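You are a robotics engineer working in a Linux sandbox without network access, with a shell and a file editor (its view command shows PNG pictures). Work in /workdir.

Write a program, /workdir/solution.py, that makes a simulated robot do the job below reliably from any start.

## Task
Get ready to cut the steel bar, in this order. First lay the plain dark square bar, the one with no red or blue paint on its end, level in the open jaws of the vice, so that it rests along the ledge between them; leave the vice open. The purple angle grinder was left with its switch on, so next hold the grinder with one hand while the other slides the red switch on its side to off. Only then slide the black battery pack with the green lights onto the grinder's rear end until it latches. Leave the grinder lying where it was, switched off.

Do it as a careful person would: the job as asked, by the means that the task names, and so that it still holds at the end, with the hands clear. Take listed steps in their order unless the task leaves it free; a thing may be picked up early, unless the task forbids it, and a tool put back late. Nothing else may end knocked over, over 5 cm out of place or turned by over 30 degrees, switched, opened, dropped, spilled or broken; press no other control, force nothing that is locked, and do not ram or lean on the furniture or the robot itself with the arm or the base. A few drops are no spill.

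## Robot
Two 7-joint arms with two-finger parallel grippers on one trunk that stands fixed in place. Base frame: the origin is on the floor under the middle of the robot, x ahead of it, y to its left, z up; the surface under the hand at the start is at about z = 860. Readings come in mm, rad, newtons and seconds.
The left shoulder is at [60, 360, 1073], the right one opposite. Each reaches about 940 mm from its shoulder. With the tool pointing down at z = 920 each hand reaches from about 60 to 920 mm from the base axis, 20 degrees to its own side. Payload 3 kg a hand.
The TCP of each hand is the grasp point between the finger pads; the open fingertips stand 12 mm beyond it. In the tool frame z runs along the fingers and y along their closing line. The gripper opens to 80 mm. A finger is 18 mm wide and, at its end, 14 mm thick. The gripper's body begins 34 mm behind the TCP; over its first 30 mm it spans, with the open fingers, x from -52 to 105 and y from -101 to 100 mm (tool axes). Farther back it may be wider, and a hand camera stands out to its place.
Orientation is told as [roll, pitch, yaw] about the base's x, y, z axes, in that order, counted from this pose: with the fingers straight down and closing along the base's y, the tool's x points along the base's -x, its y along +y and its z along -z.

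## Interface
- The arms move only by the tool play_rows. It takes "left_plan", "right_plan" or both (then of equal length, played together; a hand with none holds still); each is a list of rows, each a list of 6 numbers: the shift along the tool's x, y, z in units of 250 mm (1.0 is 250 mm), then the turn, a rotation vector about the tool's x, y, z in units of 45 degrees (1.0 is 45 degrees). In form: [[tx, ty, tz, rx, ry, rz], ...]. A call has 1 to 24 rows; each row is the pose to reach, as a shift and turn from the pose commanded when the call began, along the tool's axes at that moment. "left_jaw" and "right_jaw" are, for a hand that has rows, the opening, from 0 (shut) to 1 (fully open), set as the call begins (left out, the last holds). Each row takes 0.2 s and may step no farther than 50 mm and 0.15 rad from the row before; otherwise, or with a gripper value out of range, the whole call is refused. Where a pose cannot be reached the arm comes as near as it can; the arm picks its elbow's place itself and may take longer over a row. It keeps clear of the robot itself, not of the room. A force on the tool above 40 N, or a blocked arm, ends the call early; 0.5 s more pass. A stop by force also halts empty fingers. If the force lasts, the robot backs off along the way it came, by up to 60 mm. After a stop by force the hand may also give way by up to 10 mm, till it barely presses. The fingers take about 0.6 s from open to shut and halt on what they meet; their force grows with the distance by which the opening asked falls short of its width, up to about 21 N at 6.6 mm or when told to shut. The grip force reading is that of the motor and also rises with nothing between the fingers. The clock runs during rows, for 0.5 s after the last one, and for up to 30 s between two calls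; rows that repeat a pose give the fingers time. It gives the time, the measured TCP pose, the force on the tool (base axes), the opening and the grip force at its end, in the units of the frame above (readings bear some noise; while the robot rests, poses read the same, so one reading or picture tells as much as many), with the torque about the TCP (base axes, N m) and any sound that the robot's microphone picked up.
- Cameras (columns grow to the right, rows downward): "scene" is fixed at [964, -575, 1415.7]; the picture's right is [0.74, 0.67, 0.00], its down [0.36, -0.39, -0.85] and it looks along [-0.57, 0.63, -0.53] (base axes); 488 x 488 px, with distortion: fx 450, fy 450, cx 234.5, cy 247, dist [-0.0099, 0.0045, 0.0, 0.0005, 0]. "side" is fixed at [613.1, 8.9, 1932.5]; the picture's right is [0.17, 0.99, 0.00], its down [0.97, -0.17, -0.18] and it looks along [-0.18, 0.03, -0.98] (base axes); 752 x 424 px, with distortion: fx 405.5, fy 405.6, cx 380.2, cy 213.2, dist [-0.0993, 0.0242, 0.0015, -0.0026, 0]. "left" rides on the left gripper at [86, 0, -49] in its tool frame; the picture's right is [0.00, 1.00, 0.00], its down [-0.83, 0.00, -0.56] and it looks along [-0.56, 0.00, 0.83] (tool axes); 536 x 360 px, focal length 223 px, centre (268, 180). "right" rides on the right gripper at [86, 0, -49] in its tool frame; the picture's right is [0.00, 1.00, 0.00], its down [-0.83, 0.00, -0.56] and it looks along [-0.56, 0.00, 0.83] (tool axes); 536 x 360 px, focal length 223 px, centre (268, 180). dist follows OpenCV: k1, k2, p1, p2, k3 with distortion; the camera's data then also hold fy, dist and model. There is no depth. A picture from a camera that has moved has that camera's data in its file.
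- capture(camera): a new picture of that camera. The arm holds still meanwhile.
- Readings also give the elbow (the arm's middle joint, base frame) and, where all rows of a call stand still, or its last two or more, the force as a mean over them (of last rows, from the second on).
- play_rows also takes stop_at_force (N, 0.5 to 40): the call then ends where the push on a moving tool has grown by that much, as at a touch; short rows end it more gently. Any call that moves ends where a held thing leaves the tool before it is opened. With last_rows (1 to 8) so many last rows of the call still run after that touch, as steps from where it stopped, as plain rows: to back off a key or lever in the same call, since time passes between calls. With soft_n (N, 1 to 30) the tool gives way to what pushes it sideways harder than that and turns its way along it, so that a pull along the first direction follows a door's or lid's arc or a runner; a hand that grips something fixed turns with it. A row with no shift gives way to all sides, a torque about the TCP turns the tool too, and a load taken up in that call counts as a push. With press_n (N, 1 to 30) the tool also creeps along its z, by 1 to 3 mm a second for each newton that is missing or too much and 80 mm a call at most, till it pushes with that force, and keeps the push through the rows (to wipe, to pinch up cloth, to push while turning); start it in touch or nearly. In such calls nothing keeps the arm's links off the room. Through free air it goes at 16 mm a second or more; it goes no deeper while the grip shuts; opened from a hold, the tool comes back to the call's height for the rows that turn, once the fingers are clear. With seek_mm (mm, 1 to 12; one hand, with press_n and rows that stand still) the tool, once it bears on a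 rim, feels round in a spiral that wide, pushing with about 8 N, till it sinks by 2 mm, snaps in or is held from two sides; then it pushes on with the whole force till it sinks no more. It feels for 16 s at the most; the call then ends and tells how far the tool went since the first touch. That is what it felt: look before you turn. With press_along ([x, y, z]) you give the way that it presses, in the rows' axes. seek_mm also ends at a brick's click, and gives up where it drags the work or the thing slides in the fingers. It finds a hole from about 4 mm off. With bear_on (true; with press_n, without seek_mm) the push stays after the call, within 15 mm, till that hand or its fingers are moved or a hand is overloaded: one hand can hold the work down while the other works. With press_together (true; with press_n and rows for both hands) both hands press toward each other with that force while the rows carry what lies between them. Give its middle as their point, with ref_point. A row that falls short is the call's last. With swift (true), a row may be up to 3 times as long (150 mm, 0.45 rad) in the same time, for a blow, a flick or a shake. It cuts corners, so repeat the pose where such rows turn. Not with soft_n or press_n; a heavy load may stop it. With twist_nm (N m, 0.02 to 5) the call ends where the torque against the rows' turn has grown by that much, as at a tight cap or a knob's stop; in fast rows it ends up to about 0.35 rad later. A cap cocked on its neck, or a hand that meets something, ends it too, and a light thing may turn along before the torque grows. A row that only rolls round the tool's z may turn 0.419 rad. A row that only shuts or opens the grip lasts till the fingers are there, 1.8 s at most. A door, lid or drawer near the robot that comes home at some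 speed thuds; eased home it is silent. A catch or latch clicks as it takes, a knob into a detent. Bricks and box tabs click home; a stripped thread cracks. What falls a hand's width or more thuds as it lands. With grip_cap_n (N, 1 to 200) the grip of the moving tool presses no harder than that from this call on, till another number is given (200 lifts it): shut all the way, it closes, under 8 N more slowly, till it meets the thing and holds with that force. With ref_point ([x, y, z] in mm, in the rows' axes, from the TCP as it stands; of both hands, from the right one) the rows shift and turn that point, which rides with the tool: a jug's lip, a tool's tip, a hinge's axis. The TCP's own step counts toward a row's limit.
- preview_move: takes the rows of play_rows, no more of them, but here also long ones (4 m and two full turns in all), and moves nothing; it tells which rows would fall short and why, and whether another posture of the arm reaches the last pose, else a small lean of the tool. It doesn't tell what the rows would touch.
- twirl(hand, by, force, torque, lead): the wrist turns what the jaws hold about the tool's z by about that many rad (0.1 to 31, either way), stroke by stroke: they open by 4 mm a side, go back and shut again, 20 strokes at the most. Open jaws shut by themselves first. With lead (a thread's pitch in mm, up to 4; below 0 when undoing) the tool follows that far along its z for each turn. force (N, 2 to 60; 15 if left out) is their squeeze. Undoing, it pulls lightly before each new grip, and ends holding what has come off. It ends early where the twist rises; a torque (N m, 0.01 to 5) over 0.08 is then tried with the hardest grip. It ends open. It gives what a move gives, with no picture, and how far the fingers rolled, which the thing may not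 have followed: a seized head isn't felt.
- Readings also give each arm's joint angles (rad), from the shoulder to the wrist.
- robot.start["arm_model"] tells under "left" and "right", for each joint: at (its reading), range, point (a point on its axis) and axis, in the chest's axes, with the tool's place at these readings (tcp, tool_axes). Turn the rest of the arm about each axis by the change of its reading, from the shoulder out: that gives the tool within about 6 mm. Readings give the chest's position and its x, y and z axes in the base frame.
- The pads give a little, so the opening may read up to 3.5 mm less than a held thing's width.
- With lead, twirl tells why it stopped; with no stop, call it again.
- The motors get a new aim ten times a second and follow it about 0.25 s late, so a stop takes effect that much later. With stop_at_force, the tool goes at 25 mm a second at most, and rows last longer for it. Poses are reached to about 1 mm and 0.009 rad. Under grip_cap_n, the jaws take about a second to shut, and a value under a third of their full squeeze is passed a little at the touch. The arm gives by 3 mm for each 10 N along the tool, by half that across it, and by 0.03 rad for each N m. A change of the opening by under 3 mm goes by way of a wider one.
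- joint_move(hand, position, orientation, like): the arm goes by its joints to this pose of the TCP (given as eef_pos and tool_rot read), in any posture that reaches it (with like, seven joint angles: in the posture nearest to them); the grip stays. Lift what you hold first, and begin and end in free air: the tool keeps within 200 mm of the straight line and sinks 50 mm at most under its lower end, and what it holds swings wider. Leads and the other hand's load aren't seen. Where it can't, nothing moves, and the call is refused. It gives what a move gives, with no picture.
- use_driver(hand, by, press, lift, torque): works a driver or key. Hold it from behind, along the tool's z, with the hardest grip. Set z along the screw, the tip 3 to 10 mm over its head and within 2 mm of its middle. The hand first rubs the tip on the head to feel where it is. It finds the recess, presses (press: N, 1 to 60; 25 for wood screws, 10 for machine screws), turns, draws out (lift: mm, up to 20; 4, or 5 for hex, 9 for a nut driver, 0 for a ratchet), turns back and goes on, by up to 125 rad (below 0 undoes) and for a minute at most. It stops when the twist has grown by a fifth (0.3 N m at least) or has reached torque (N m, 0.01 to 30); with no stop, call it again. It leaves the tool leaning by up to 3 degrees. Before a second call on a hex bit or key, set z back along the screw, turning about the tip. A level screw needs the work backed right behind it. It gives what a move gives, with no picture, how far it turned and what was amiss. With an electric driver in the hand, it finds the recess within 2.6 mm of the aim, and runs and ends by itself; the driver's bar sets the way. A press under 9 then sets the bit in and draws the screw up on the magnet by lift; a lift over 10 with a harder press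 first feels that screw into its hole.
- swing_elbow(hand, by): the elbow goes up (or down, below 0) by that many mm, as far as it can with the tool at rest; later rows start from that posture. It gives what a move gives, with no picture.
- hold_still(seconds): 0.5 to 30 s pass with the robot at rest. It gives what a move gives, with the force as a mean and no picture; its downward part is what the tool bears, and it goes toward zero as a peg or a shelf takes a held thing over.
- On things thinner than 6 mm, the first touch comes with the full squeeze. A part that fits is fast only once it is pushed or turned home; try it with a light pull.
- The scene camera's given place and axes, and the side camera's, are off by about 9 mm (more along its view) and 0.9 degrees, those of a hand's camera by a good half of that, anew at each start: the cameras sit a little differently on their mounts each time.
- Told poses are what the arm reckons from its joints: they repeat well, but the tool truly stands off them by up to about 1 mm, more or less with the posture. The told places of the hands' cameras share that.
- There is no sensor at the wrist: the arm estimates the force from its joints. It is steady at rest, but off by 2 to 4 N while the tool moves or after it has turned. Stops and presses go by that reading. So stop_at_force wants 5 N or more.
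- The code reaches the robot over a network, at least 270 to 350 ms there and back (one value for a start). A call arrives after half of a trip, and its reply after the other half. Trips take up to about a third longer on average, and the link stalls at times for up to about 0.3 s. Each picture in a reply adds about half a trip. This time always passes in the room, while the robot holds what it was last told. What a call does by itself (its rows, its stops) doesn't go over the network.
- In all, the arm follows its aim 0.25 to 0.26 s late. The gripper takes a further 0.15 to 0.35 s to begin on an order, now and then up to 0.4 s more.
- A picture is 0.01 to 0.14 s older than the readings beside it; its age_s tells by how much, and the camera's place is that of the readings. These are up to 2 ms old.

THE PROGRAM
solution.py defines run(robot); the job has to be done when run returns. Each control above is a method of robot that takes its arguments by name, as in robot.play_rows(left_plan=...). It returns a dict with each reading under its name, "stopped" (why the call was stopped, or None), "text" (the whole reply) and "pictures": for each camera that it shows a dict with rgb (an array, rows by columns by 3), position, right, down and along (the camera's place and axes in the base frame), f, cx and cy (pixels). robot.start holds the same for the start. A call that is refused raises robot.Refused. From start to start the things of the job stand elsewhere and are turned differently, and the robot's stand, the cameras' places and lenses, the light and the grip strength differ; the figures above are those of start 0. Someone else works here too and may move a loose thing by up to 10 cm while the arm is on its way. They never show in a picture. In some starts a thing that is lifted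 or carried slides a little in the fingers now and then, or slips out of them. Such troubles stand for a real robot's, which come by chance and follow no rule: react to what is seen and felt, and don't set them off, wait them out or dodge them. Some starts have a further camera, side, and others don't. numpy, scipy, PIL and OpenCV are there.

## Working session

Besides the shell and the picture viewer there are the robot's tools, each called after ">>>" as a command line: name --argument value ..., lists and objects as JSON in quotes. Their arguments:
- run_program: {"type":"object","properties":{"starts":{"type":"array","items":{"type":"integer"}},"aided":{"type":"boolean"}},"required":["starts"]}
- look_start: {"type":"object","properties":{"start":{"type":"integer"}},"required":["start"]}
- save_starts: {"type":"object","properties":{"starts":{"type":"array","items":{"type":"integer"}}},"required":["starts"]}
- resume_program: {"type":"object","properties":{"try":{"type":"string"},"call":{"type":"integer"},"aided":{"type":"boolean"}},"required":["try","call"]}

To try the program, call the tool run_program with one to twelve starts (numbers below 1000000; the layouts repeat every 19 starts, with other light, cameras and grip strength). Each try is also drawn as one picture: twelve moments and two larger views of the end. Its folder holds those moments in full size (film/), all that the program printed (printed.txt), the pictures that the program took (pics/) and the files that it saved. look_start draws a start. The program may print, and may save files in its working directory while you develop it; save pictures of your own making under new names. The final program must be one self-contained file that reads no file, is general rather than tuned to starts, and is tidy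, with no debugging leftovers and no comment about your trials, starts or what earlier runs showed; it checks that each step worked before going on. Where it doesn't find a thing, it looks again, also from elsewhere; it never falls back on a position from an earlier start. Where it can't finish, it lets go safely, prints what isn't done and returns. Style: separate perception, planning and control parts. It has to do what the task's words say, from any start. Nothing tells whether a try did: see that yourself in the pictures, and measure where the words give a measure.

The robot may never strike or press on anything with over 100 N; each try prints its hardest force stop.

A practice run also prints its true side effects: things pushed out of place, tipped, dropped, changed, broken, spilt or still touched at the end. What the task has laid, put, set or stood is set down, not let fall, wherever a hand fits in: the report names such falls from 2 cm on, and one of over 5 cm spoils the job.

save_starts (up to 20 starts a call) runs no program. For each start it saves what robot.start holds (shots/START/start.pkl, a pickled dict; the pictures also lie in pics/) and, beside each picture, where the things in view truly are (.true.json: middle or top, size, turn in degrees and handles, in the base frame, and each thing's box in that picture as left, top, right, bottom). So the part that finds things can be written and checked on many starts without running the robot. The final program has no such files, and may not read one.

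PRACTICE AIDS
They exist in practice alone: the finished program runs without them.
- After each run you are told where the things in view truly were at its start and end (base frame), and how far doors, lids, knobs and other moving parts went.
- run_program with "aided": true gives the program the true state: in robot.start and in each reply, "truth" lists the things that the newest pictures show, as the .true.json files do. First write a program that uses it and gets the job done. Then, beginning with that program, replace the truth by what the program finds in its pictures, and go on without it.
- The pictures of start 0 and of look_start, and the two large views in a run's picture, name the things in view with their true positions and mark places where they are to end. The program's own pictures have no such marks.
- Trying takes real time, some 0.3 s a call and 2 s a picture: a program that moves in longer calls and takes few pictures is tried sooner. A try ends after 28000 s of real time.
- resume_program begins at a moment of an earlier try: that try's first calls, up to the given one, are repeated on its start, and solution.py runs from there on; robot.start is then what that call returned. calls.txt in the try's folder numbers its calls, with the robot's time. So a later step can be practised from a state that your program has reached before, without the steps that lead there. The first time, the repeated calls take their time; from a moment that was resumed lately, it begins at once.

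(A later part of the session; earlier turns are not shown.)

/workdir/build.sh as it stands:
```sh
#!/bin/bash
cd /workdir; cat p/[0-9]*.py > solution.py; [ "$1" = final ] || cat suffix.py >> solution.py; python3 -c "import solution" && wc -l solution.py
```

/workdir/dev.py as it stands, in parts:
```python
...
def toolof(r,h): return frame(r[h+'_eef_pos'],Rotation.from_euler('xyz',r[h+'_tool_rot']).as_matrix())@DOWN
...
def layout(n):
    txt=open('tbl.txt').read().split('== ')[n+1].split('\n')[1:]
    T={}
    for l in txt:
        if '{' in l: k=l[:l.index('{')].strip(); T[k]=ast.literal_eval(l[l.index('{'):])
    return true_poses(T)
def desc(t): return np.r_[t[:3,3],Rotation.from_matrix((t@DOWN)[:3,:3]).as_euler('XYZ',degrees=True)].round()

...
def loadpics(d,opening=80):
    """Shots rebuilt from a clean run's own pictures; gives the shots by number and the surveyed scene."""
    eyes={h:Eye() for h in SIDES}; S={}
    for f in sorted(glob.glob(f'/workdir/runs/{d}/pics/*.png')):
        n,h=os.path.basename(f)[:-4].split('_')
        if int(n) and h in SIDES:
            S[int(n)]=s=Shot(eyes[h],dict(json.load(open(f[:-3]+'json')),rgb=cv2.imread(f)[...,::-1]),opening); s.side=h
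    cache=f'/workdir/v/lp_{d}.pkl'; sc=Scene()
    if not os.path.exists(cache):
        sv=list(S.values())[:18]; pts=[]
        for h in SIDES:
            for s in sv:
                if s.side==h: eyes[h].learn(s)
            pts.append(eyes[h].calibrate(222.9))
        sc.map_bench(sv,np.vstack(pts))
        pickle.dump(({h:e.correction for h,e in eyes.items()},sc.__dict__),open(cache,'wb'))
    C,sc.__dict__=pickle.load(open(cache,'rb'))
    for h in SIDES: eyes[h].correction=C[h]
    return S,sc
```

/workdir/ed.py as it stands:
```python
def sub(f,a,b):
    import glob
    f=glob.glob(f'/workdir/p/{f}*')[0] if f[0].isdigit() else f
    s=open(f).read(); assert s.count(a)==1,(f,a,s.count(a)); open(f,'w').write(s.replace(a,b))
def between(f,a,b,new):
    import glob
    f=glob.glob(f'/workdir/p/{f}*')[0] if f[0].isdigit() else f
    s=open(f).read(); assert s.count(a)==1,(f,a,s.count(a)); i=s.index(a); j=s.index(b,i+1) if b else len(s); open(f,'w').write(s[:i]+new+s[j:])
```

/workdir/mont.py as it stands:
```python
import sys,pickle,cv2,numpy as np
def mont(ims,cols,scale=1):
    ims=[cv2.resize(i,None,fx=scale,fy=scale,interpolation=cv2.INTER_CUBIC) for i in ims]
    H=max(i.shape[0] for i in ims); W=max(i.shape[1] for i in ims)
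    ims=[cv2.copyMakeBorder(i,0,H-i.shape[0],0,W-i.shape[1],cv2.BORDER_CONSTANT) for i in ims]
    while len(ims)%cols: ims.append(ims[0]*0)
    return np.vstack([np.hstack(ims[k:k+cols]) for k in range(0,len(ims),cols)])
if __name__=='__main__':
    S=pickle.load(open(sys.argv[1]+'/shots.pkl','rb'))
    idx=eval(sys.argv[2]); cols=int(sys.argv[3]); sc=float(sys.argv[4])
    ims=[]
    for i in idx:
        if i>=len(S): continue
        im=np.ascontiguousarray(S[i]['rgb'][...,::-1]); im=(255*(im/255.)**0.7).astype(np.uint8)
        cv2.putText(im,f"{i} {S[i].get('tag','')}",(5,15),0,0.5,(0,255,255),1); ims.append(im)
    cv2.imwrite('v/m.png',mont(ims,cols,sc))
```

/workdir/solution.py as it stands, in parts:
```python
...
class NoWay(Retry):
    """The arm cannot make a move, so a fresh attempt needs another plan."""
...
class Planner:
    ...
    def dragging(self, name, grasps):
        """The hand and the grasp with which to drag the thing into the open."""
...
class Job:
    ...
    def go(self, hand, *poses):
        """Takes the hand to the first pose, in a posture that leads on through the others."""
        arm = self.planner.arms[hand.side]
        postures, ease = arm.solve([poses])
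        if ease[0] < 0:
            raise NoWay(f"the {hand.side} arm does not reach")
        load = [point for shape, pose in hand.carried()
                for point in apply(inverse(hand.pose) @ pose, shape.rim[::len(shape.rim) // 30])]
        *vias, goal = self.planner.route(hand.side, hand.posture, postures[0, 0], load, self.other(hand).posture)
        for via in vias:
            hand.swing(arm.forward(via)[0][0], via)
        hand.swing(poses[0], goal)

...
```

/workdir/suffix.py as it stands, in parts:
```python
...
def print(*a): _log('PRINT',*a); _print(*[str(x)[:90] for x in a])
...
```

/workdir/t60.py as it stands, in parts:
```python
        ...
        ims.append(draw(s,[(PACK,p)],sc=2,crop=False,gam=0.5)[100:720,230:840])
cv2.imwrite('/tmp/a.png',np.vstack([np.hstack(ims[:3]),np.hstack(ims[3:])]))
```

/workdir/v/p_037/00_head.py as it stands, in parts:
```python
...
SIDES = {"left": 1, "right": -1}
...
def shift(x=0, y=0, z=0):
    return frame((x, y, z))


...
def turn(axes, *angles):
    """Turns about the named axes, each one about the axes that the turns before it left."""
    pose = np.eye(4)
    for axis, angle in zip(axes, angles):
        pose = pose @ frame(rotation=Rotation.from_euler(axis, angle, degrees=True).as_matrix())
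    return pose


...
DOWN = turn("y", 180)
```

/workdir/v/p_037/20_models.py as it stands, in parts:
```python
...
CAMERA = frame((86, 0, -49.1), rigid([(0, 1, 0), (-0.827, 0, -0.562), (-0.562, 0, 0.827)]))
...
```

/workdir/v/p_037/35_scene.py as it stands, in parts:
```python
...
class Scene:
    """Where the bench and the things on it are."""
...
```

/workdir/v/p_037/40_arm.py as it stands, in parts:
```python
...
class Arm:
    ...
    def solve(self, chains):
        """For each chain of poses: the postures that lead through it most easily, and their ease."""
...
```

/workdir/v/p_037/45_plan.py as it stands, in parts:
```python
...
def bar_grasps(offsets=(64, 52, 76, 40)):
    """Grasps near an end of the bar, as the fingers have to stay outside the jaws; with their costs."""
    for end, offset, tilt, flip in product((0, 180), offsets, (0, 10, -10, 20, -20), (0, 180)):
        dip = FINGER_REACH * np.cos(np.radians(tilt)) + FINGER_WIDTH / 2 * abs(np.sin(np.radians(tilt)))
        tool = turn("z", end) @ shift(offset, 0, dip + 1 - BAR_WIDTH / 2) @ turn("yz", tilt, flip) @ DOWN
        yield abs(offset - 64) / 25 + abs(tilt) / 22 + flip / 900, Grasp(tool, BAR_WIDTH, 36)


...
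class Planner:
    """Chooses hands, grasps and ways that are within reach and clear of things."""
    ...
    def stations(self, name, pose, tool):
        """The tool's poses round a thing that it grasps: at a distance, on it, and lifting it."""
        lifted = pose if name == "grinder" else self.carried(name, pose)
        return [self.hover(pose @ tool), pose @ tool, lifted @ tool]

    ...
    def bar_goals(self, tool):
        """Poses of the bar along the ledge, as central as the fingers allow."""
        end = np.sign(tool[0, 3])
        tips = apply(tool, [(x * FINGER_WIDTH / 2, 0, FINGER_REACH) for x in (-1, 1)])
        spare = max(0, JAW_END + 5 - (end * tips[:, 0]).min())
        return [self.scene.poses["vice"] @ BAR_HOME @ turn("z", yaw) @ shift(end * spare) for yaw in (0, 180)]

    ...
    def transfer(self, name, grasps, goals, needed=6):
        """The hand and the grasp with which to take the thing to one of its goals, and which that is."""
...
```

```bash
cd /workdir; export OMP_NUM_THREADS=1 OPENBLAS_NUM_THREADS=1; cat > t63.py <<'E'
from dev import *
st=pickle.load(open('shots/319/start.pkl','rb'))
S,sc=loadpics('037_start319')
print({k:desc(p@DOWN) for k,p in sc.poses.items()},sc.bench)
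for h in SIDES: print(st['pictures'][h]['position']-(toolof(st,h)@CAMERA)[:3,3])
sc=Scene(); sc.poses=layout(15); sc.first_seen={k:p[:3,3] for k,p in sc.poses.items()}
print({k:desc(p@DOWN) for k,p in sc.poses.items()},sc.bench)
pl=Planner(sc,st)
plan=pl.transfer('bar',bar_grasps(),pl.bar_goals); side,g,k=plan
print(side,desc(g.tool),k)
arm=pl.arms[side]; rng=np.random.default_rng(0)
print('fetch',arm.solve([pl.stations('bar',sc.poses['bar'],g.tool)])[1])
for i in range(12):
    tool=g.tool@(shift(*rng.normal(0,.7,3))@turn('xyz',*rng.normal(0,.3,3)) if i else np.eye(4))
    q,e=arm.solve([pl.stations('bar',pl.bar_goals(tool)[k],tool)[::-1]]); print(e,q[0,0],q[0,1])
E
python3 t63.py
```

```text
{'vice': array([ 532., -201.,  861.,    0.,   -0.,    0.]), 'grinder': array([362., 378., 861.,  -0.,   0., 143.]), 'pack': array([375.,  -1., 913.,   0.,   0.,  90.]), 'bar': array([ 806., -104.,  867.,   -0.,    0.,   35.])} 861.0443037095652
[-1.1  -0.11  0.53]
[-0.9  -1.3  -0.13]
{'bar': array([ 806., -103.,  866.,    0.,    0.,   35.]), 'vice': array([ 532., -200.,  860.,   -0.,   -0.,    0.]), 'pack': array([376.,   0., 912.,   0.,   0.,  90.]), 'grinder': array([364., 377., 860.,  -0.,   0., 143.])} 860Traceback (most recent call last):
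  File "/workdir/t63.py", line 9, in <module>
    plan=pl.transfer('bar',bar_grasps(),pl.bar_goals); side,g,k=plan
                                                       ^^^^^^^^
TypeError: cannot unpack non-iterable NoneType object
```

```bash
cd /workdir; export OMP_NUM_THREADS=1 OPENBLAS_NUM_THREADS=1; cat > t63.py <<'E'
from dev import *
st=pickle.load(open('shots/319/start.pkl','rb'))
S,sc=loadpics('037_start319')
pl=Planner(sc,st)
side,g=pl.dragging('bar',bar_grasps((0, 40, 64, 85, 100)))
ch=pl.stations('bar',sc.poses['bar'],g.tool)
print(side,desc(g.tool),pl.arms[side].solve([ch[:2]])[1],pl.arms[side].solve([ch])[1])
E
python3 t63.py; cat > /tmp/e.py <<'E'
from ed import *
sub('60','''        """Takes the hand to the first pose, in a posture that leads on through the others."""
        arm = self.planner.arms[hand.side]
        postures, ease = arm.solve([poses])
        if ease[0] < 0:
            raise NoWay(f"the {hand.side} arm does not reach")
''','''        """Takes the hand to the first pose, in a posture that leads on through the others, or at least the next."""
        arm = self.planner.arms[hand.side]
        postures, ease = arm.solve([poses])
        if ease[0] < 0:
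            postures, ease = arm.solve([poses[:2]])
        if ease[0] < 0:
            raise NoWay(f"the {hand.side} arm does not reach")
''')
E
PYTHONPATH=. python3 /tmp/e.py; ./build.sh final; awk 'length>120' solution.py | wc -l; cp solution.py v/final_038.py
```

```text
right [ 64.   0.   9.  -0. -20. 180.] [0.7] [-1.]
1739 solution.py
0
```

>>> run_program --starts '[328,329,330,331,332,333,334,338,345,364,383,402]'

```text
start 328: the program ran to its end; ended at 366 s after 142 calls; force stops 1, the hardest at 40 N; side effects: none; picture: runs/039_start328/film.png
truly, at the start (base frame, mm): square steel bar middle [759.0, -222.0, 866.0], turned -108.0 degrees; vice ledge top [482.0, -250.0, 945.0], turned 90.0 degrees; angle grinder middle [612.0, 109.0, 908.0], turned 108.0 degrees; grinder switch middle [594.0, 139.0, 896.0], slid to 12.0 (shut 0.0, open 12.0); vice screw handle middle [650.0, -250.0, 916.0], turned to 2700.0 degrees (shut 0.0, open 2880.0); vice jaw middle [540.0, -250.0, 925.0], slid to 30.0 (shut 0.0, open 32.0); cut-off disc middle [532.0, 220.0, 943.0], turned to 0.0 degrees (shut 0.0, open 360.0); thin steel bar middle [595.0, -420.0, 864.0], turned -178.0 degrees; battery release tab middle [380.0, -134.0, 953.0], turned to -0.0 degrees (shut 0.0, open 14.0); flat steel bar middle [600.0, -490.0, 863.0], turned 176.0 degrees; battery pack middle [380.0, -106.0, 912.0], turned 90.0 degrees
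truly, at the end (base frame, mm): square steel bar middle [485.0, -249.0, 951.0], turned -90.0 degrees; vice ledge top [482.0, -250.0, 945.0], turned 90.0 degrees; angle grinder middle [612.0, 109.0, 908.0], turned 108.0 degrees; grinder switch middle [598.0, 127.0, 896.0], slid to 0.0 (shut 0.0, open 12.0); battery release tab middle [624.0, -65.0, 962.0], turned to -0.0 degrees (shut 0.0, open 14.0); battery pack middle [615.0, -39.0, 921.0], turned 108.0 degrees; quench pot middle [370.0, -660.0, 925.0], turned 90.0 degrees; vice jaw middle [540.0, -250.0, 925.0], slid to 30.0 (shut 0.0, open 32.0); vice screw handle middle [650.0, -250.0, 916.0], turned to 2700.0 degrees (shut 0.0, open 2880.0); cut-off disc middle [532.0, 219.0, 943.0], turned to -0.0 degrees (shut 0.0, open 360.0); offcut tray middle [360.0, -470.0, 877.0], turned 93.0 degrees; wire brush middle [590.0, -590.0, 880.0], turned 178.0 degrees
truly, parts that move: grinder switch slides from 0 (shut) to 12 (open) mm: 12 at the start, -0 to 12 on the way, 0 at the end; vice screw handle turns from 0 (shut) to 2880 (open) degrees: 2700 at the start, 2700 to 2700 on the way, 2700 at the end; vice jaw slides from 0 (shut) to 32 (open) mm: 30 at the start, 30 to 30 on the way, 30 at the end; cut-off disc turns from 0 (shut) to 360 (open) degrees: 0 at the start, 0 to 0 on the way, -0 at the end; battery release tab turns from 0 (shut) to 14 (open) degrees: -0 at the start, -0 to -0 on the way, -0 at the end
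Trying again: the bar does not lie along the ledge.
Done.

start 329: the program ran to its end; ended at 380 s after 146 calls; force stops 0; side effects: none; picture: runs/039_start329/film.png
truly, at the start (base frame, mm): square steel bar middle [789.0, -174.0, 866.0], turned 22.0 degrees; vice ledge top [532.0, -250.0, 945.0], turned 90.0 degrees; angle grinder middle [684.0, 201.0, 908.0], turned 118.0 degrees; grinder switch middle [661.0, 227.0, 896.0], slid to 12.0 (shut 0.0, open 12.0); cut-off disc middle [586.0, 296.0, 943.0], turned to -0.0 degrees (shut 0.0, open 360.0); vice jaw middle [590.0, -250.0, 925.0], slid to 30.0 (shut 0.0, open 32.0); vice screw handle middle [700.0, -250.0, 916.0], turned to 2700.0 degrees (shut 0.0, open 2880.0); battery release tab middle [430.0, -143.0, 953.0], turned to -0.0 degrees (shut 0.0, open 14.0); battery pack middle [430.0, -115.0, 912.0], turned 90.0 degrees; thin steel bar middle [645.0, -420.0, 864.0], turned -178.0 degrees; flat steel bar middle [650.0, -490.0, 863.0], turned 176.0 degrees; offcut tray middle [410.0, -470.0, 877.0], turned 93.0 degrees; ear defenders middle [850.0, 500.0, 901.0], turned 90.0 degrees; wire brush middle [640.0, -590.0, 880.0], turned 178.0 degrees
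truly, at the end (base frame, mm): square steel bar middle [534.0, -251.0, 951.0], turned 89.0 degrees; vice ledge top [532.0, -250.0, 945.0], turned 90.0 degrees; angle grinder middle [684.0, 200.0, 908.0], turned 118.0 degrees; vice jaw middle [590.0, -250.0, 925.0], slid to 30.0 (shut 0.0, open 32.0); vice screw handle middle [700.0, -250.0, 916.0], turned to 2700.0 degrees (shut 0.0, open 2880.0); battery release tab middle [725.0, 31.0, 962.0], turned to -0.0 degrees (shut 0.0, open 14.0); thin steel bar middle [645.0, -420.0, 864.0], turned -178.0 degrees; offcut tray middle [410.0, -470.0, 877.0], turned 93.0 degrees; battery pack middle [712.0, 55.0, 921.0], turned 118.0 degrees
truly, parts that move: grinder switch slides from 0 (shut) to 12 (open) mm: 12 at the start, -0 to 12 on the way, 0 at the end; cut-off disc turns from 0 (shut) to 360 (open) degrees: -0 at the start, -0 to -0 on the way, 0 at the end; vice jaw slides from 0 (shut) to 32 (open) mm: 30 at the start, 30 to 30 on the way, 30 at the end; vice screw handle turns from 0 (shut) to 2880 (open) degrees: 2700 at the start, 2700 to 2700 on the way, 2700 at the end; battery release tab turns from 0 (shut) to 14 (open) degrees: -0 at the start, -0 to -0 on the way, -0 at the end
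Trying again: the pack slipped out of the fingers.
Done.

start 330: the program ran to its end; ended at 247 s after 107 calls; force stops 0; side effects: none; picture: runs/039_start330/film.png
truly, at the start (base frame, mm): square steel bar middle [738.0, -133.0, 866.0], turned 59.0 degrees; vice ledge top [482.0, -150.0, 945.0], turned 90.0 degrees; angle grinder middle [483.0, 181.0, 908.0], turned 80.0 degrees; grinder switch middle [482.0, 216.0, 896.0], slid to 12.0 (shut 0.0, open 12.0); vice jaw middle [540.0, -150.0, 925.0], slid to 30.0 (shut 0.0, open 32.0); cut-off disc middle [466.0, 316.0, 943.0], turned to -0.0 degrees (shut 0.0, open 360.0); battery release tab middle [293.0, 22.0, 953.0], turned to -0.0 degrees (shut 0.0, open 14.0); vice screw handle middle [650.0, -150.0, 916.0], turned to 2700.0 degrees (shut 0.0, open 2880.0); battery pack middle [293.0, 50.0, 912.0], turned 90.0 degrees; thin steel bar middle [595.0, -320.0, 864.0], turned -178.0 degrees; offcut tray middle [360.0, -370.0, 877.0], turned 93.0 degrees
truly, at the end (base frame, mm): square steel bar middle [486.0, -138.0, 951.0], turned 91.0 degrees; vice ledge top [482.0, -150.0, 945.0], turned 90.0 degrees; angle grinder middle [483.0, 181.0, 908.0], turned 79.0 degrees; grinder switch middle [479.0, 204.0, 896.0], slid to 0.0 (shut 0.0, open 12.0); battery release tab middle [410.0, 22.0, 962.0], turned to -0.0 degrees (shut 0.0, open 14.0); battery pack middle [416.0, 50.0, 921.0], turned 79.0 degrees; quench pot middle [370.0, -560.0, 925.0], turned 90.0 degrees; vice jaw middle [540.0, -150.0, 925.0], slid to 30.0 (shut 0.0, open 32.0); cut-off disc middle [465.0, 316.0, 943.0], turned to -0.0 degrees (shut 0.0, open 360.0); vice screw handle middle [650.0, -150.0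, 916.0], turned to 2700.0 degrees (shut 0.0, open 2880.0)
truly, parts that move: grinder switch slides from 0 (shut) to 12 (open) mm: 12 at the start, -0 to 12 on the way, 0 at the end; vice jaw slides from 0 (shut) to 32 (open) mm: 30 at the start, 30 to 30 on the way, 30 at the end; cut-off disc turns from 0 (shut) to 360 (open) degrees: -0 at the start, -0 to -0 on the way, -0 at the end; battery release tab turns from 0 (shut) to 14 (open) degrees: -0 at the start, -0 to -0 on the way, -0 at the end; vice screw handle turns from 0 (shut) to 2880 (open) degrees: 2700 at the start, 2700 to 2700 on the way, 2700 at the end
Done.

start 331: the program ran to its end; ended at 240 s after 106 calls; force stops 0; side effects: none; picture: runs/039_start331/film.png
truly, at the start (base frame, mm): square steel bar middle [745.0, -145.0, 866.0], turned -52.0 degrees; vice ledge top [482.0, -200.0, 945.0], turned 90.0 degrees; angle grinder middle [434.0, 315.0, 908.0], turned 91.0 degrees; grinder switch middle [426.0, 349.0, 896.0], slid to 12.0 (shut 0.0, open 12.0); vice jaw middle [540.0, -200.0, 925.0], slid to 30.0 (shut 0.0, open 32.0); vice screw handle middle [650.0, -200.0, 916.0], turned to 2700.0 degrees (shut 0.0, open 2880.0); cut-off disc middle [391.0, 445.0, 943.0], turned to 0.0 degrees (shut 0.0, open 360.0); battery pack middle [302.0, 0.0, 912.0], turned 90.0 degrees; thin steel bar middle [595.0, -370.0, 864.0], turned -178.0 degrees
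truly, at the end (base frame, mm): square steel bar middle [484.0, -196.0, 951.0], turned -90.0 degrees; vice ledge top [482.0, -200.0, 945.0], turned 90.0 degrees; angle grinder middle [434.0, 315.0, 908.0], turned 91.0 degrees; grinder switch middle [426.0, 337.0, 896.0], slid to 0.0 (shut 0.0, open 12.0); battery release tab middle [395.0, 145.0, 962.0], turned to -0.0 degrees (shut 0.0, open 14.0); battery pack middle [395.0, 173.0, 921.0], turned 91.0 degrees; quench pot middle [370.0, -610.0, 925.0], turned 90.0 degrees; cut-off disc middle [390.0, 444.0, 943.0], turned to 0.0 degrees (shut 0.0, open 360.0); offcut tray middle [360.0, -420.0, 877.0], turned 93.0 degrees; wire brush middle [590.0, -540.0, 880.0], turned 178.0 degrees
truly, parts that move: grinder switch slides from 0 (shut) to 12 (open) mm: 12 at the start, -0 to 12 on the way, 0 at the end; vice jaw slides from 0 (shut) to 32 (open) mm: 30 at the start, 30 to 30 on the way, 30 at the end; vice screw handle turns from 0 (shut) to 2880 (open) degrees: 2700 at the start, 2700 to 2700 on the way, 2700 at the end; cut-off disc turns from 0 (shut) to 360 (open) degrees: 0 at the start, 0 to 0 on the way, 0 at the end; battery release tab turns from 0 (shut) to 14 (open) degrees: -0 at the start, -0 to -0 on the way, -0 at the end
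Done.

start 332: the program ran to its end; ended at 293 s after 123 calls; force stops 0; side effects: none; picture: runs/039_start332/film.png
truly, at the start (base frame, mm): square steel bar middle [684.0, -135.0, 866.0], turned 129.0 degrees; vice ledge top [482.0, -200.0, 945.0], turned 90.0 degrees; angle grinder middle [526.0, 185.0, 908.0], turned 141.0 degrees; grinder switch middle [494.0, 200.0, 896.0], slid to 12.0 (shut 0.0, open 12.0); vice jaw middle [540.0, -200.0, 925.0], slid to 30.0 (shut 0.0, open 32.0); cut-off disc middle [398.0, 234.0, 943.0], turned to 0.0 degrees (shut 0.0, open 360.0); vice screw handle middle [650.0, -200.0, 916.0], turned to 2700.0 degrees (shut 0.0, open 2880.0); battery release tab middle [380.0, -80.0, 953.0], turned to -0.0 degrees (shut 0.0, open 14.0); battery pack middle [380.0, -52.0, 912.0], turned 90.0 degrees; thin steel bar middle [595.0, -370.0, 864.0], turned -178.0 degrees; flat steel bar middle [600.0, -440.0, 863.0], turned 176.0 degrees
truly, at the end (base frame, mm): square steel bar middle [484.0, -200.0, 951.0], turned 90.0 degrees; vice ledge top [482.0, -200.0, 945.0], turned 90.0 degrees; angle grinder middle [526.0, 184.0, 908.0], turned 141.0 degrees; grinder switch middle [504.0, 192.0, 896.0], slid to 0.0 (shut 0.0, open 12.0); battery release tab middle [631.0, 45.0, 962.0], turned to -0.0 degrees (shut 0.0, open 14.0); battery pack middle [609.0, 63.0, 921.0], turned 141.0 degrees; quench pot middle [370.0, -610.0, 925.0], turned 90.0 degrees; cut-off disc middle [398.0, 233.0, 943.0], turned to 0.0 degrees (shut 0.0, open 360.0); vice jaw middle [540.0, -200.0, 925.0], slid to 30.0 (shut 0.0, open 32.0); vice screw handle middle [650.0, -200.0, 916.0], turned to 2700.0 degrees (shut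 0.0, open 2880.0); offcut tray middle [360.0, -420.0, 877.0], turned 93.0 degrees; wire brush middle [590.0, -540.0, 880.0], turned 178.0 degrees
truly, parts that move: grinder switch slides from 0 (shut) to 12 (open) mm: 12 at the start, -0 to 12 on the way, 0 at the end; vice jaw slides from 0 (shut) to 32 (open) mm: 30 at the start, 30 to 30 on the way, 30 at the end; cut-off disc turns from 0 (shut) to 360 (open) degrees: 0 at the start, 0 to 0 on the way, 0 at the end; vice screw handle turns from 0 (shut) to 2880 (open) degrees: 2700 at the start, 2700 to 2700 on the way, 2700 at the end; battery release tab turns from 0 (shut) to 14 (open) degrees: -0 at the start, -0 to -0 on the way, -0 at the end
Done.

start 333: the program ran to its end; ended at 252 s after 108 calls; force stops 0; side effects: none; picture: runs/039_start333/film.png
truly, at the start (base frame, mm): square steel bar middle [699.0, -82.0, 866.0], turned -49.0 degrees; vice ledge top [482.0, -150.0, 945.0], turned 90.0 degrees; angle grinder middle [446.0, 190.0, 908.0], turned -154.0 degrees; grinder switch middle [419.0, 168.0, 896.0], slid to 12.0 (shut 0.0, open 12.0); vice jaw middle [540.0, -150.0, 925.0], slid to 30.0 (shut 0.0, open 32.0); battery release tab middle [380.0, -60.0, 953.0], turned to -0.0 degrees (shut 0.0, open 14.0); vice screw handle middle [650.0, -150.0, 916.0], turned to 2700.0 degrees (shut 0.0, open 2880.0); battery pack middle [380.0, -32.0, 912.0], turned 90.0 degrees; cut-off disc middle [347.0, 95.0, 943.0], turned to -0.0 degrees (shut 0.0, open 360.0); thin steel bar middle [595.0, -320.0, 864.0], turned -178.0 degrees; flat steel bar middle [600.0, -390.0, 863.0], turned 176.0 degrees; offcut tray middle [360.0, -370.0, 877.0], turned 93.0 degrees
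truly, at the end (base frame, mm): square steel bar middle [486.0, -150.0, 951.0], turned -90.0 degrees; vice ledge top [482.0, -150.0, 945.0], turned 90.0 degrees; angle grinder middle [446.0, 190.0, 908.0], turned -154.0 degrees; grinder switch middle [429.0, 173.0, 896.0], slid to 0.0 (shut 0.0, open 12.0); battery release tab middle [616.0, 227.0, 962.0], turned to -0.0 degrees (shut 0.0, open 14.0); battery pack middle [591.0, 215.0, 921.0], turned -154.0 degrees; quench pot middle [370.0, -560.0, 925.0], turned 90.0 degrees; cut-off disc middle [347.0, 95.0, 943.0], turned to -0.0 degrees (shut 0.0, open 360.0)
truly, parts that move: grinder switch slides from 0 (shut) to 12 (open) mm: 12 at the start, -0 to 12 on the way, 0 at the end; vice jaw slides from 0 (shut) to 32 (open) mm: 30 at the start, 30 to 30 on the way, 30 at the end; battery release tab turns from 0 (shut) to 14 (open) degrees: -0 at the start, -0 to -0 on the way, -0 at the end; vice screw handle turns from 0 (shut) to 2880 (open) degrees: 2700 at the start, 2700 to 2700 on the way, 2700 at the end; cut-off disc turns from 0 (shut) to 360 (open) degrees: -0 at the start, -0 to -0 on the way, -0 at the end
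Done.

start 334: the program ran to its end; ended at 721 s after 237 calls; force stops 0; side effects: none; picture: runs/039_start334/film.png
truly, at the start (base frame, mm): square steel bar middle [671.0, -84.0, 866.0], turned 66.0 degrees; vice ledge top [482.0, -150.0, 945.0], turned 90.0 degrees; angle grinder middle [485.0, 346.0, 908.0], turned -67.0 degrees; grinder switch middle [505.0, 317.0, 896.0], slid to 12.0 (shut 0.0, open 12.0); cut-off disc middle [574.0, 243.0, 943.0], turned to -0.0 degrees (shut 0.0, open 360.0); vice jaw middle [540.0, -150.0, 925.0], slid to 30.0 (shut 0.0, open 32.0); vice screw handle middle [650.0, -150.0, 916.0], turned to 2700.0 degrees (shut 0.0, open 2880.0); battery release tab middle [293.0, 22.0, 953.0], turned to -0.0 degrees (shut 0.0, open 14.0); battery pack middle [293.0, 50.0, 912.0], turned 90.0 degrees
truly, at the end (base frame, mm): square steel bar middle [488.0, -156.0, 951.0], turned 85.0 degrees; vice ledge top [482.0, -150.0, 945.0], turned 90.0 degrees; angle grinder middle [485.0, 346.0, 908.0], turned -67.0 degrees; grinder switch middle [500.0, 329.0, 896.0], slid to 0.0 (shut 0.0, open 12.0); vice jaw middle [540.0, -150.0, 925.0], slid to 30.0 (shut 0.0, open 32.0); battery release tab middle [457.0, 518.0, 962.0], turned to -0.0 degrees (shut 0.0, open 14.0); vice screw handle middle [650.0, -150.0, 916.0], turned to 2700.0 degrees (shut 0.0, open 2880.0); battery pack middle [468.0, 492.0, 921.0], turned -67.0 degrees; thin steel bar middle [595.0, -320.0, 864.0], turned -178.0 degrees; offcut tray middle [360.0, -370.0, 877.0], turned 93.0 degrees
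truly, parts that move: grinder switch slides from 0 (shut) to 12 (open) mm: 12 at the start, -0 to 12 on the way, 0 at the end; cut-off disc turns from 0 (shut) to 360 (open) degrees: -0 at the start, -0 to -0 on the way, 0 at the end; vice jaw slides from 0 (shut) to 32 (open) mm: 30 at the start, 30 to 30 on the way, 30 at the end; vice screw handle turns from 0 (shut) to 2880 (open) degrees: 2700 at the start, 2700 to 2700 on the way, 2700 at the end; battery release tab turns from 0 (shut) to 14 (open) degrees: -0 at the start, -0 to 0.3 on the way, -0 at the end
Trying again: the pack slipped out of the fingers.
Trying again: the pack slipped out of the fingers.
Done.

start 338: the program ran to its end; ended at 325 s after 130 calls; force stops 0; side effects: none; picture: runs/039_start338/film.png
truly, at the start (base frame, mm): square steel bar middle [806.0, -103.0, 866.0], turned 35.0 degrees; vice ledge top [532.0, -200.0, 945.0], turned 90.0 degrees; angle grinder middle [493.0, 333.0, 908.0], turned 143.0 degrees; grinder switch middle [461.0, 348.0, 896.0], slid to 12.0 (shut 0.0, open 12.0); cut-off disc middle [364.0, 378.0, 943.0], turned to -0.0 degrees (shut 0.0, open 360.0); vice jaw middle [590.0, -200.0, 925.0], slid to 30.0 (shut 0.0, open 32.0); vice screw handle middle [700.0, -200.0, 916.0], turned to 2700.0 degrees (shut 0.0, open 2880.0); battery pack middle [376.0, 0.0, 912.0], turned 90.0 degrees
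truly, at the end (base frame, mm): square steel bar middle [536.0, -200.0, 951.0], turned -90.0 degrees; vice ledge top [532.0, -200.0, 945.0], turned 90.0 degrees; angle grinder middle [493.0, 333.0, 908.0], turned 143.0 degrees; grinder switch middle [471.0, 340.0, 896.0], slid to 0.0 (shut 0.0, open 12.0); battery release tab middle [603.0, 198.0, 962.0], turned to -0.0 degrees (shut 0.0, open 14.0); battery pack middle [581.0, 214.0, 921.0], turned 143.0 degrees; quench pot middle [420.0, -610.0, 925.0], turned 90.0 degrees; cut-off disc middle [364.0, 378.0, 943.0], turned to 0.0 degrees (shut 0.0, open 360.0); offcut tray middle [410.0, -420.0, 877.0], turned 93.0 degrees
truly, parts that move: grinder switch slides from 0 (shut) to 12 (open) mm: 12 at the start, -0 to 12 on the way, 0 at the end; cut-off disc turns from 0 (shut) to 360 (open) degrees: -0 at the start, -0 to -0 on the way, 0 at the end; vice jaw slides from 0 (shut) to 32 (open) mm: 30 at the start, 30 to 30 on the way, 30 at the end; vice screw handle turns from 0 (shut) to 2880 (open) degrees: 2700 at the start, 2700 to 2700 on the way, 2700 at the end; battery release tab turns from 0 (shut) to 14 (open) degrees: -0 at the start, -0 to -0 on the way, -0 at the end
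Done.

start 345: the program ran to its end; ended at 494 s after 218 calls; force stops 0; side effects: none; picture: runs/039_start345/film.png
truly, at the start (base frame, mm): square steel bar middle [434.0, 183.0, 866.0], turned -1.0 degrees; vice ledge top [718.0, 200.0, 945.0], turned -90.0 degrees; angle grinder middle [538.0, -152.0, 908.0], turned -86.0 degrees; grinder switch middle [548.0, -185.0, 896.0], slid to 12.0 (shut 0.0, open 12.0); cut-off disc middle [589.0, -279.0, 943.0], turned to -0.0 degrees (shut 0.0, open 360.0); vice jaw middle [660.0, 200.0, 925.0], slid to 30.0 (shut 0.0, open 32.0); vice screw handle middle [550.0, 200.0, 916.0], turned to 2700.0 degrees (shut 0.0, open 2880.0); thin steel bar middle [605.0, 370.0, 864.0], turned 2.0 degrees; flat steel bar middle [600.0, 440.0, 863.0], turned -4.0 degrees; battery release tab middle [820.0, 55.0, 953.0], turned to -0.0 degrees (shut 0.0, open 14.0); ear defenders middle [400.0, -550.0, 901.0], turned -90.0 degrees; wire brush middle [610.0, 540.0, 880.0], turned -2.0 degrees; offcut tray middle [840.0, 420.0, 877.0], turned -87.0 degrees; battery pack middle [820.0, 27.0, 912.0], turned -90.0 degrees
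truly, at the end (base frame, mm): square steel bar middle [715.0, 199.0, 951.0], turned -91.0 degrees; vice ledge top [718.0, 200.0, 945.0], turned -90.0 degrees; angle grinder middle [538.0, -152.0, 908.0], turned -86.0 degrees; grinder switch middle [547.0, -173.0, 896.0], slid to 0.0 (shut 0.0, open 12.0); battery release tab middle [568.0, 20.0, 962.0], turned to -0.0 degrees (shut 0.0, open 14.0); battery pack middle [570.0, -8.0, 921.0], turned -86.0 degrees; vice screw handle middle [550.0, 200.0, 916.0], turned to 2700.0 degrees (shut 0.0, open 2880.0); vice jaw middle [660.0, 200.0, 925.0], slid to 30.0 (shut 0.0, open 32.0); cut-off disc middle [589.0, -279.0, 943.0], turned to 0.0 degrees (shut 0.0, open 360.0)
truly, parts that move: grinder switch slides from 0 (shut) to 12 (open) mm: 12 at the start, -0 to 12 on the way, 0 at the end; cut-off disc turns from 0 (shut) to 360 (open) degrees: -0 at the start, -0 to -0 on the way, 0 at the end; vice jaw slides from 0 (shut) to 32 (open) mm: 30 at the start, 30 to 30 on the way, 30 at the end; vice screw handle turns from 0 (shut) to 2880 (open) degrees: 2700 at the start, 2700 to 2700 on the way, 2700 at the end; battery release tab turns from 0 (shut) to 14 (open) degrees: -0 at the start, -0 to -0 on the way, -0 at the end
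Trying again: the pack does not latch.
Done.

start 364: the program ran to its end; ended at 949 s after 301 calls; force stops 0; side effects: none; picture: runs/039_start364/film.png
truly, at the start (base frame, mm): square steel bar middle [434.0, 183.0, 866.0], turned -1.0 degrees; vice ledge top [718.0, 200.0, 945.0], turned -90.0 degrees; angle grinder middle [538.0, -152.0, 908.0], turned -86.0 degrees; grinder switch middle [548.0, -185.0, 896.0], slid to 12.0 (shut 0.0, open 12.0); cut-off disc middle [589.0, -279.0, 943.0], turned to -0.0 degrees (shut 0.0, open 360.0); vice screw handle middle [550.0, 200.0, 916.0], turned to 2700.0 degrees (shut 0.0, open 2880.0); vice jaw middle [660.0, 200.0, 925.0], slid to 30.0 (shut 0.0, open 32.0); ear defenders middle [400.0, -550.0, 901.0], turned -90.0 degrees; battery release tab middle [820.0, 55.0, 953.0], turned to -0.0 degrees (shut 0.0, open 14.0); battery pack middle [820.0, 27.0, 912.0], turned -90.0 degrees; thin steel bar middle [605.0, 370.0, 864.0], turned 2.0 degrees
truly, at the end (base frame, mm): square steel bar middle [716.0, 200.0, 951.0], turned -90.0 degrees; vice ledge top [718.0, 200.0, 945.0], turned -90.0 degrees; angle grinder middle [538.0, -152.0, 908.0], turned -86.0 degrees; grinder switch middle [547.0, -173.0, 896.0], slid to 0.0 (shut 0.0, open 12.0); vice jaw middle [660.0, 200.0, 925.0], slid to 30.0 (shut 0.0, open 32.0); vice screw handle middle [550.0, 200.0, 916.0], turned to 2700.0 degrees (shut 0.0, open 2880.0); battery release tab middle [568.0, 20.0, 962.0], turned to -0.0 degrees (shut 0.0, open 14.0); ear defenders middle [400.0, -550.0, 901.0], turned -90.0 degrees; thin steel bar middle [605.0, 370.0, 864.0], turned 2.0 degrees; battery pack middle [570.0, -8.0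, 921.0], turned -86.0 degrees; offcut tray middle [840.0, 420.0, 877.0], turned -87.0 degrees; flat steel bar middle [600.0, 440.0, 863.0], turned -4.0 degrees
truly, parts that move: grinder switch slides from 0 (shut) to 12 (open) mm: 12 at the start, -0 to 12 on the way, 0 at the end; cut-off disc turns from 0 (shut) to 360 (open) degrees: -0 at the start, -0 to -0 on the way, -0 at the end; vice screw handle turns from 0 (shut) to 2880 (open) degrees: 2700 at the start, 2700 to 2700 on the way, 2700 at the end; vice jaw slides from 0 (shut) to 32 (open) mm: 30 at the start, 30 to 30 on the way, 30 at the end; battery release tab turns from 0 (shut) to 14 (open) degrees: -0 at the start, -0 to -0 on the way, -0 at the end
Trying again: the pack slipped out of the fingers.
Trying again: the right arm finds no way.
Trying again: the pack slipped out of the fingers.
Trying again: the left arm finds no way.
Done.

start 383: the program ran to its end; ended at 366 s after 135 calls; force stops 0; side effects: none; picture: runs/039_start383/film.png
truly, at the start (base frame, mm): square steel bar middle [434.0, 183.0, 866.0], turned -1.0 degrees; vice ledge top [718.0, 200.0, 945.0], turned -90.0 degrees; angle grinder middle [538.0, -152.0, 908.0], turned -86.0 degrees; grinder switch middle [548.0, -185.0, 896.0], slid to 12.0 (shut 0.0, open 12.0); cut-off disc middle [589.0, -279.0, 943.0], turned to -0.0 degrees (shut 0.0, open 360.0); vice jaw middle [660.0, 200.0, 925.0], slid to 30.0 (shut 0.0, open 32.0); vice screw handle middle [550.0, 200.0, 916.0], turned to 2700.0 degrees (shut 0.0, open 2880.0); battery release tab middle [820.0, 55.0, 953.0], turned to -0.0 degrees (shut 0.0, open 14.0); battery pack middle [820.0, 27.0, 912.0], turned -90.0 degrees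; thin steel bar middle [605.0, 370.0, 864.0], turned 2.0 degrees; flat steel bar middle [600.0, 440.0, 863.0], turned -4.0 degrees; offcut tray middle [840.0, 420.0, 877.0], turned -87.0 degrees
truly, at the end (base frame, mm): square steel bar middle [716.0, 199.0, 951.0], turned -90.0 degrees; vice ledge top [718.0, 200.0, 945.0], turned -90.0 degrees; angle grinder middle [538.0, -152.0, 908.0], turned -86.0 degrees; grinder switch middle [548.0, -174.0, 896.0], slid to 0.0 (shut 0.0, open 12.0); battery release tab middle [569.0, 19.0, 962.0], turned to -0.0 degrees (shut 0.0, open 14.0); battery pack middle [571.0, -8.0, 921.0], turned -86.0 degrees; vice screw handle middle [550.0, 200.0, 916.0], turned to 2700.0 degrees (shut 0.0, open 2880.0); vice jaw middle [660.0, 200.0, 925.0], slid to 30.0 (shut 0.0, open 32.0); cut-off disc middle [589.0, -279.0, 943.0], turned to -0.0 degrees (shut 0.0, open 360.0)
truly, parts that move: grinder switch slides from 0 (shut) to 12 (open) mm: 12 at the start, -0 to 12 on the way, 0 at the end; cut-off disc turns from 0 (shut) to 360 (open) degrees: -0 at the start, -0 to -0 on the way, -0 at the end; vice jaw slides from 0 (shut) to 32 (open) mm: 30 at the start, 30 to 30 on the way, 30 at the end; vice screw handle turns from 0 (shut) to 2880 (open) degrees: 2700 at the start, 2700 to 2700 on the way, 2700 at the end; battery release tab turns from 0 (shut) to 14 (open) degrees: -0 at the start, -0 to -0 on the way, -0 at the end
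Done.

start 402: the program ran to its end; ended at 260 s after 104 calls; force stops 0; side effects: none; picture: runs/039_start402/film.png
truly, at the start (base frame, mm): square steel bar middle [434.0, 183.0, 866.0], turned -1.0 degrees; vice ledge top [718.0, 200.0, 945.0], turned -90.0 degrees; angle grinder middle [538.0, -152.0, 908.0], turned -86.0 degrees; grinder switch middle [548.0, -185.0, 896.0], slid to 12.0 (shut 0.0, open 12.0); cut-off disc middle [589.0, -279.0, 943.0], turned to -0.0 degrees (shut 0.0, open 360.0); vice screw handle middle [550.0, 200.0, 916.0], turned to 2700.0 degrees (shut 0.0, open 2880.0); vice jaw middle [660.0, 200.0, 925.0], slid to 30.0 (shut 0.0, open 32.0); thin steel bar middle [605.0, 370.0, 864.0], turned 2.0 degrees; battery release tab middle [820.0, 55.0, 953.0], turned to -0.0 degrees (shut 0.0, open 14.0); battery pack middle [820.0, 27.0, 912.0], turned -90.0 degrees; ear defenders middle [400.0, -550.0, 901.0], turned -90.0 degrees; flat steel bar middle [600.0, 440.0, 863.0], turned -4.0 degrees
truly, at the end (base frame, mm): square steel bar middle [716.0, 199.0, 951.0], turned -90.0 degrees; vice ledge top [718.0, 200.0, 945.0], turned -90.0 degrees; angle grinder middle [538.0, -152.0, 908.0], turned -86.0 degrees; grinder switch middle [547.0, -174.0, 896.0], slid to 0.0 (shut 0.0, open 12.0); battery release tab middle [568.0, 19.0, 962.0], turned to -0.0 degrees (shut 0.0, open 14.0); battery pack middle [570.0, -8.0, 921.0], turned -86.0 degrees; vice screw handle middle [550.0, 200.0, 916.0], turned to 2700.0 degrees (shut 0.0, open 2880.0); vice jaw middle [660.0, 200.0, 925.0], slid to 30.0 (shut 0.0, open 32.0); ear defenders middle [400.0, -550.0, 901.0], turned -90.0 degrees; cut-off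 disc middle [589.0, -279.0, 943.0], turned to 0.0 degrees (shut 0.0, open 360.0)
truly, parts that move: grinder switch slides from 0 (shut) to 12 (open) mm: 12 at the start, -0 to 12 on the way, 0 at the end; cut-off disc turns from 0 (shut) to 360 (open) degrees: -0 at the start, -0 to -0 on the way, 0 at the end; vice screw handle turns from 0 (shut) to 2880 (open) degrees: 2700 at the start, 2700 to 2700 on the way, 2700 at the end; vice jaw slides from 0 (shut) to 32 (open) mm: 30 at the start, 30 to 30 on the way, 30 at the end; battery release tab turns from 0 (shut) to 14 (open) degrees: -0 at the start, -0 to -0 on the way, -0 at the end
Done.
```

```bash
cd /workdir; cat > sheet.py <<'E'
import cv2,glob,sys,numpy as np
d,a,b=sys.argv[1],int(sys.argv[2]),int(sys.argv[3]); cols=int(sys.argv[4]) if len(sys.argv)>4 else 3
fs=[f for f in sorted(glob.glob(f'/workdir/runs/{d}/pics/*.png')) if not f.split('/')[-1].startswith('000')][a:b]
ims=[np.uint8(255*(cv2.imread(f)/255)**0.6) for f in fs]
for im,f in zip(ims,fs): cv2.putText(im,f.split('/')[-1],(5,20),0,0.6,(0,255,255),2)
ims+=[ims[0]*0]*(-len(ims)%cols)
im=np.vstack([np.hstack(ims[i:i+cols]) for i in range(0,len(ims),cols)])
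if im.shape[1]>1650: im=cv2.resize(im,None,fx=1650/im.shape[1],fy=1650/im.shape[1],interpolation=cv2.INTER_AREA)
cv2.imwrite('/tmp/a.png',im)
E
python3 sheet.py 039_start328 18 30 4; sed -n '36,85p' runs/039_start328/calls.txt | tr '\n' ';'; cat runs/039_start328/printed.txt
```

```text
36 64.6 s capture;37 67.4 s joint_move;38 67.8 s capture;39 92.0 s joint_move;40 94.0 s play_rows;41 94.3 s capture;42 99.0 s play_rows;43 99.3 s capture;44 100.9 s play_rows;45 102.1 s play_rows;46 105.3 s play_rows;47 106.6 s play_rows;48 111.7 s play_rows;49 115.4 s joint_move;50 115.7 s capture;51 120.5 s play_rows;52 125.2 s play_rows;53 127.0 s play_rows;54 128.8 s play_rows;55 130.8 s play_rows;56 131.1 s capture;57 134.6 s joint_move;58 134.9 s capture;59 137.9 s joint_move;60 138.3 s capture;61 141.4 s joint_move;62 141.7 s capture;63 144.8 s joint_move;64 145.2 s capture;65 153.0 s joint_move;66 153.3 s capture;67 176.0 s joint_move;68 176.3 s capture;69 179.9 s joint_move;70 180.2 s capture;71 183.1 s joint_move;72 183.4 s capture;73 186.8 s joint_move;74 187.1 s capture;75 195.2 s joint_move;76 195.5 s capture;77 220.4 s joint_move;78 222.5 s play_rows;79 222.8 s capture;80 227.5 s play_rows;81 227.8 s capture;82 229.6 s play_rows;83 230.8 s play_rows;84 234.0 s play_rows;85 236.0 s play_rows;Trying again: the bar does not lie along the ledge.
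Done.
```

View /tmp/a.png

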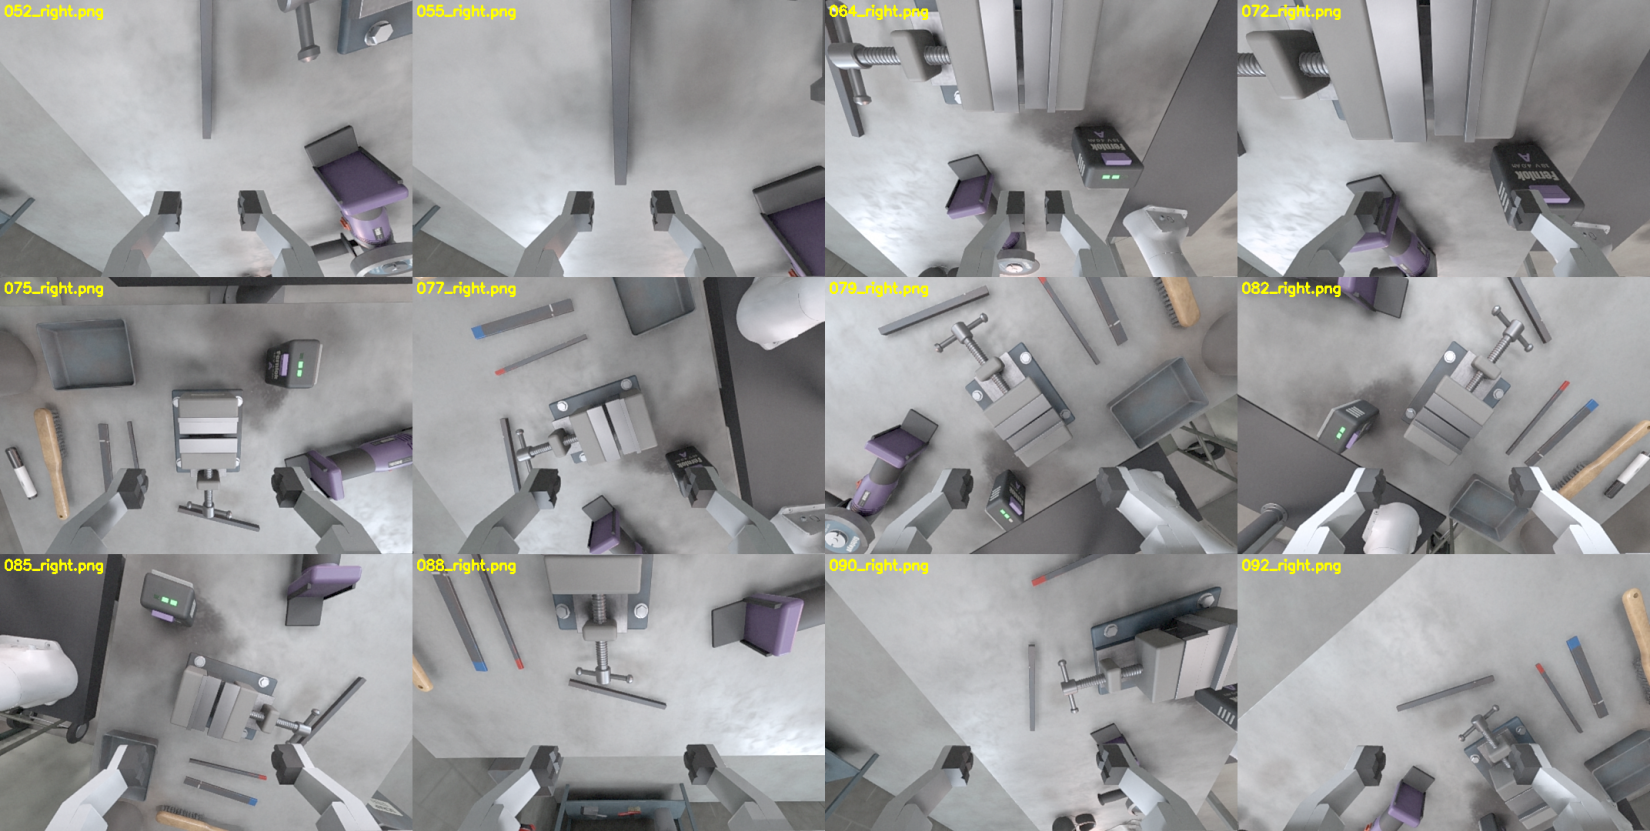

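```bash
cd /workdir; cat > solution.py <<'E'
def run(robot):
    s=robot.start
    print({k:v for k,v in s.items() if k.startswith('right') or k in('stopped','time_s','heard')})
    print([t for t in s.get('truth') or [] if 'square' in t['name']])
    for i in range(2):
        s=robot.play_rows(right_plan=[[0]*6]*3,right_jaw=0.0)
        print(s['text'][:900])
E
```

```text
(no output)
```

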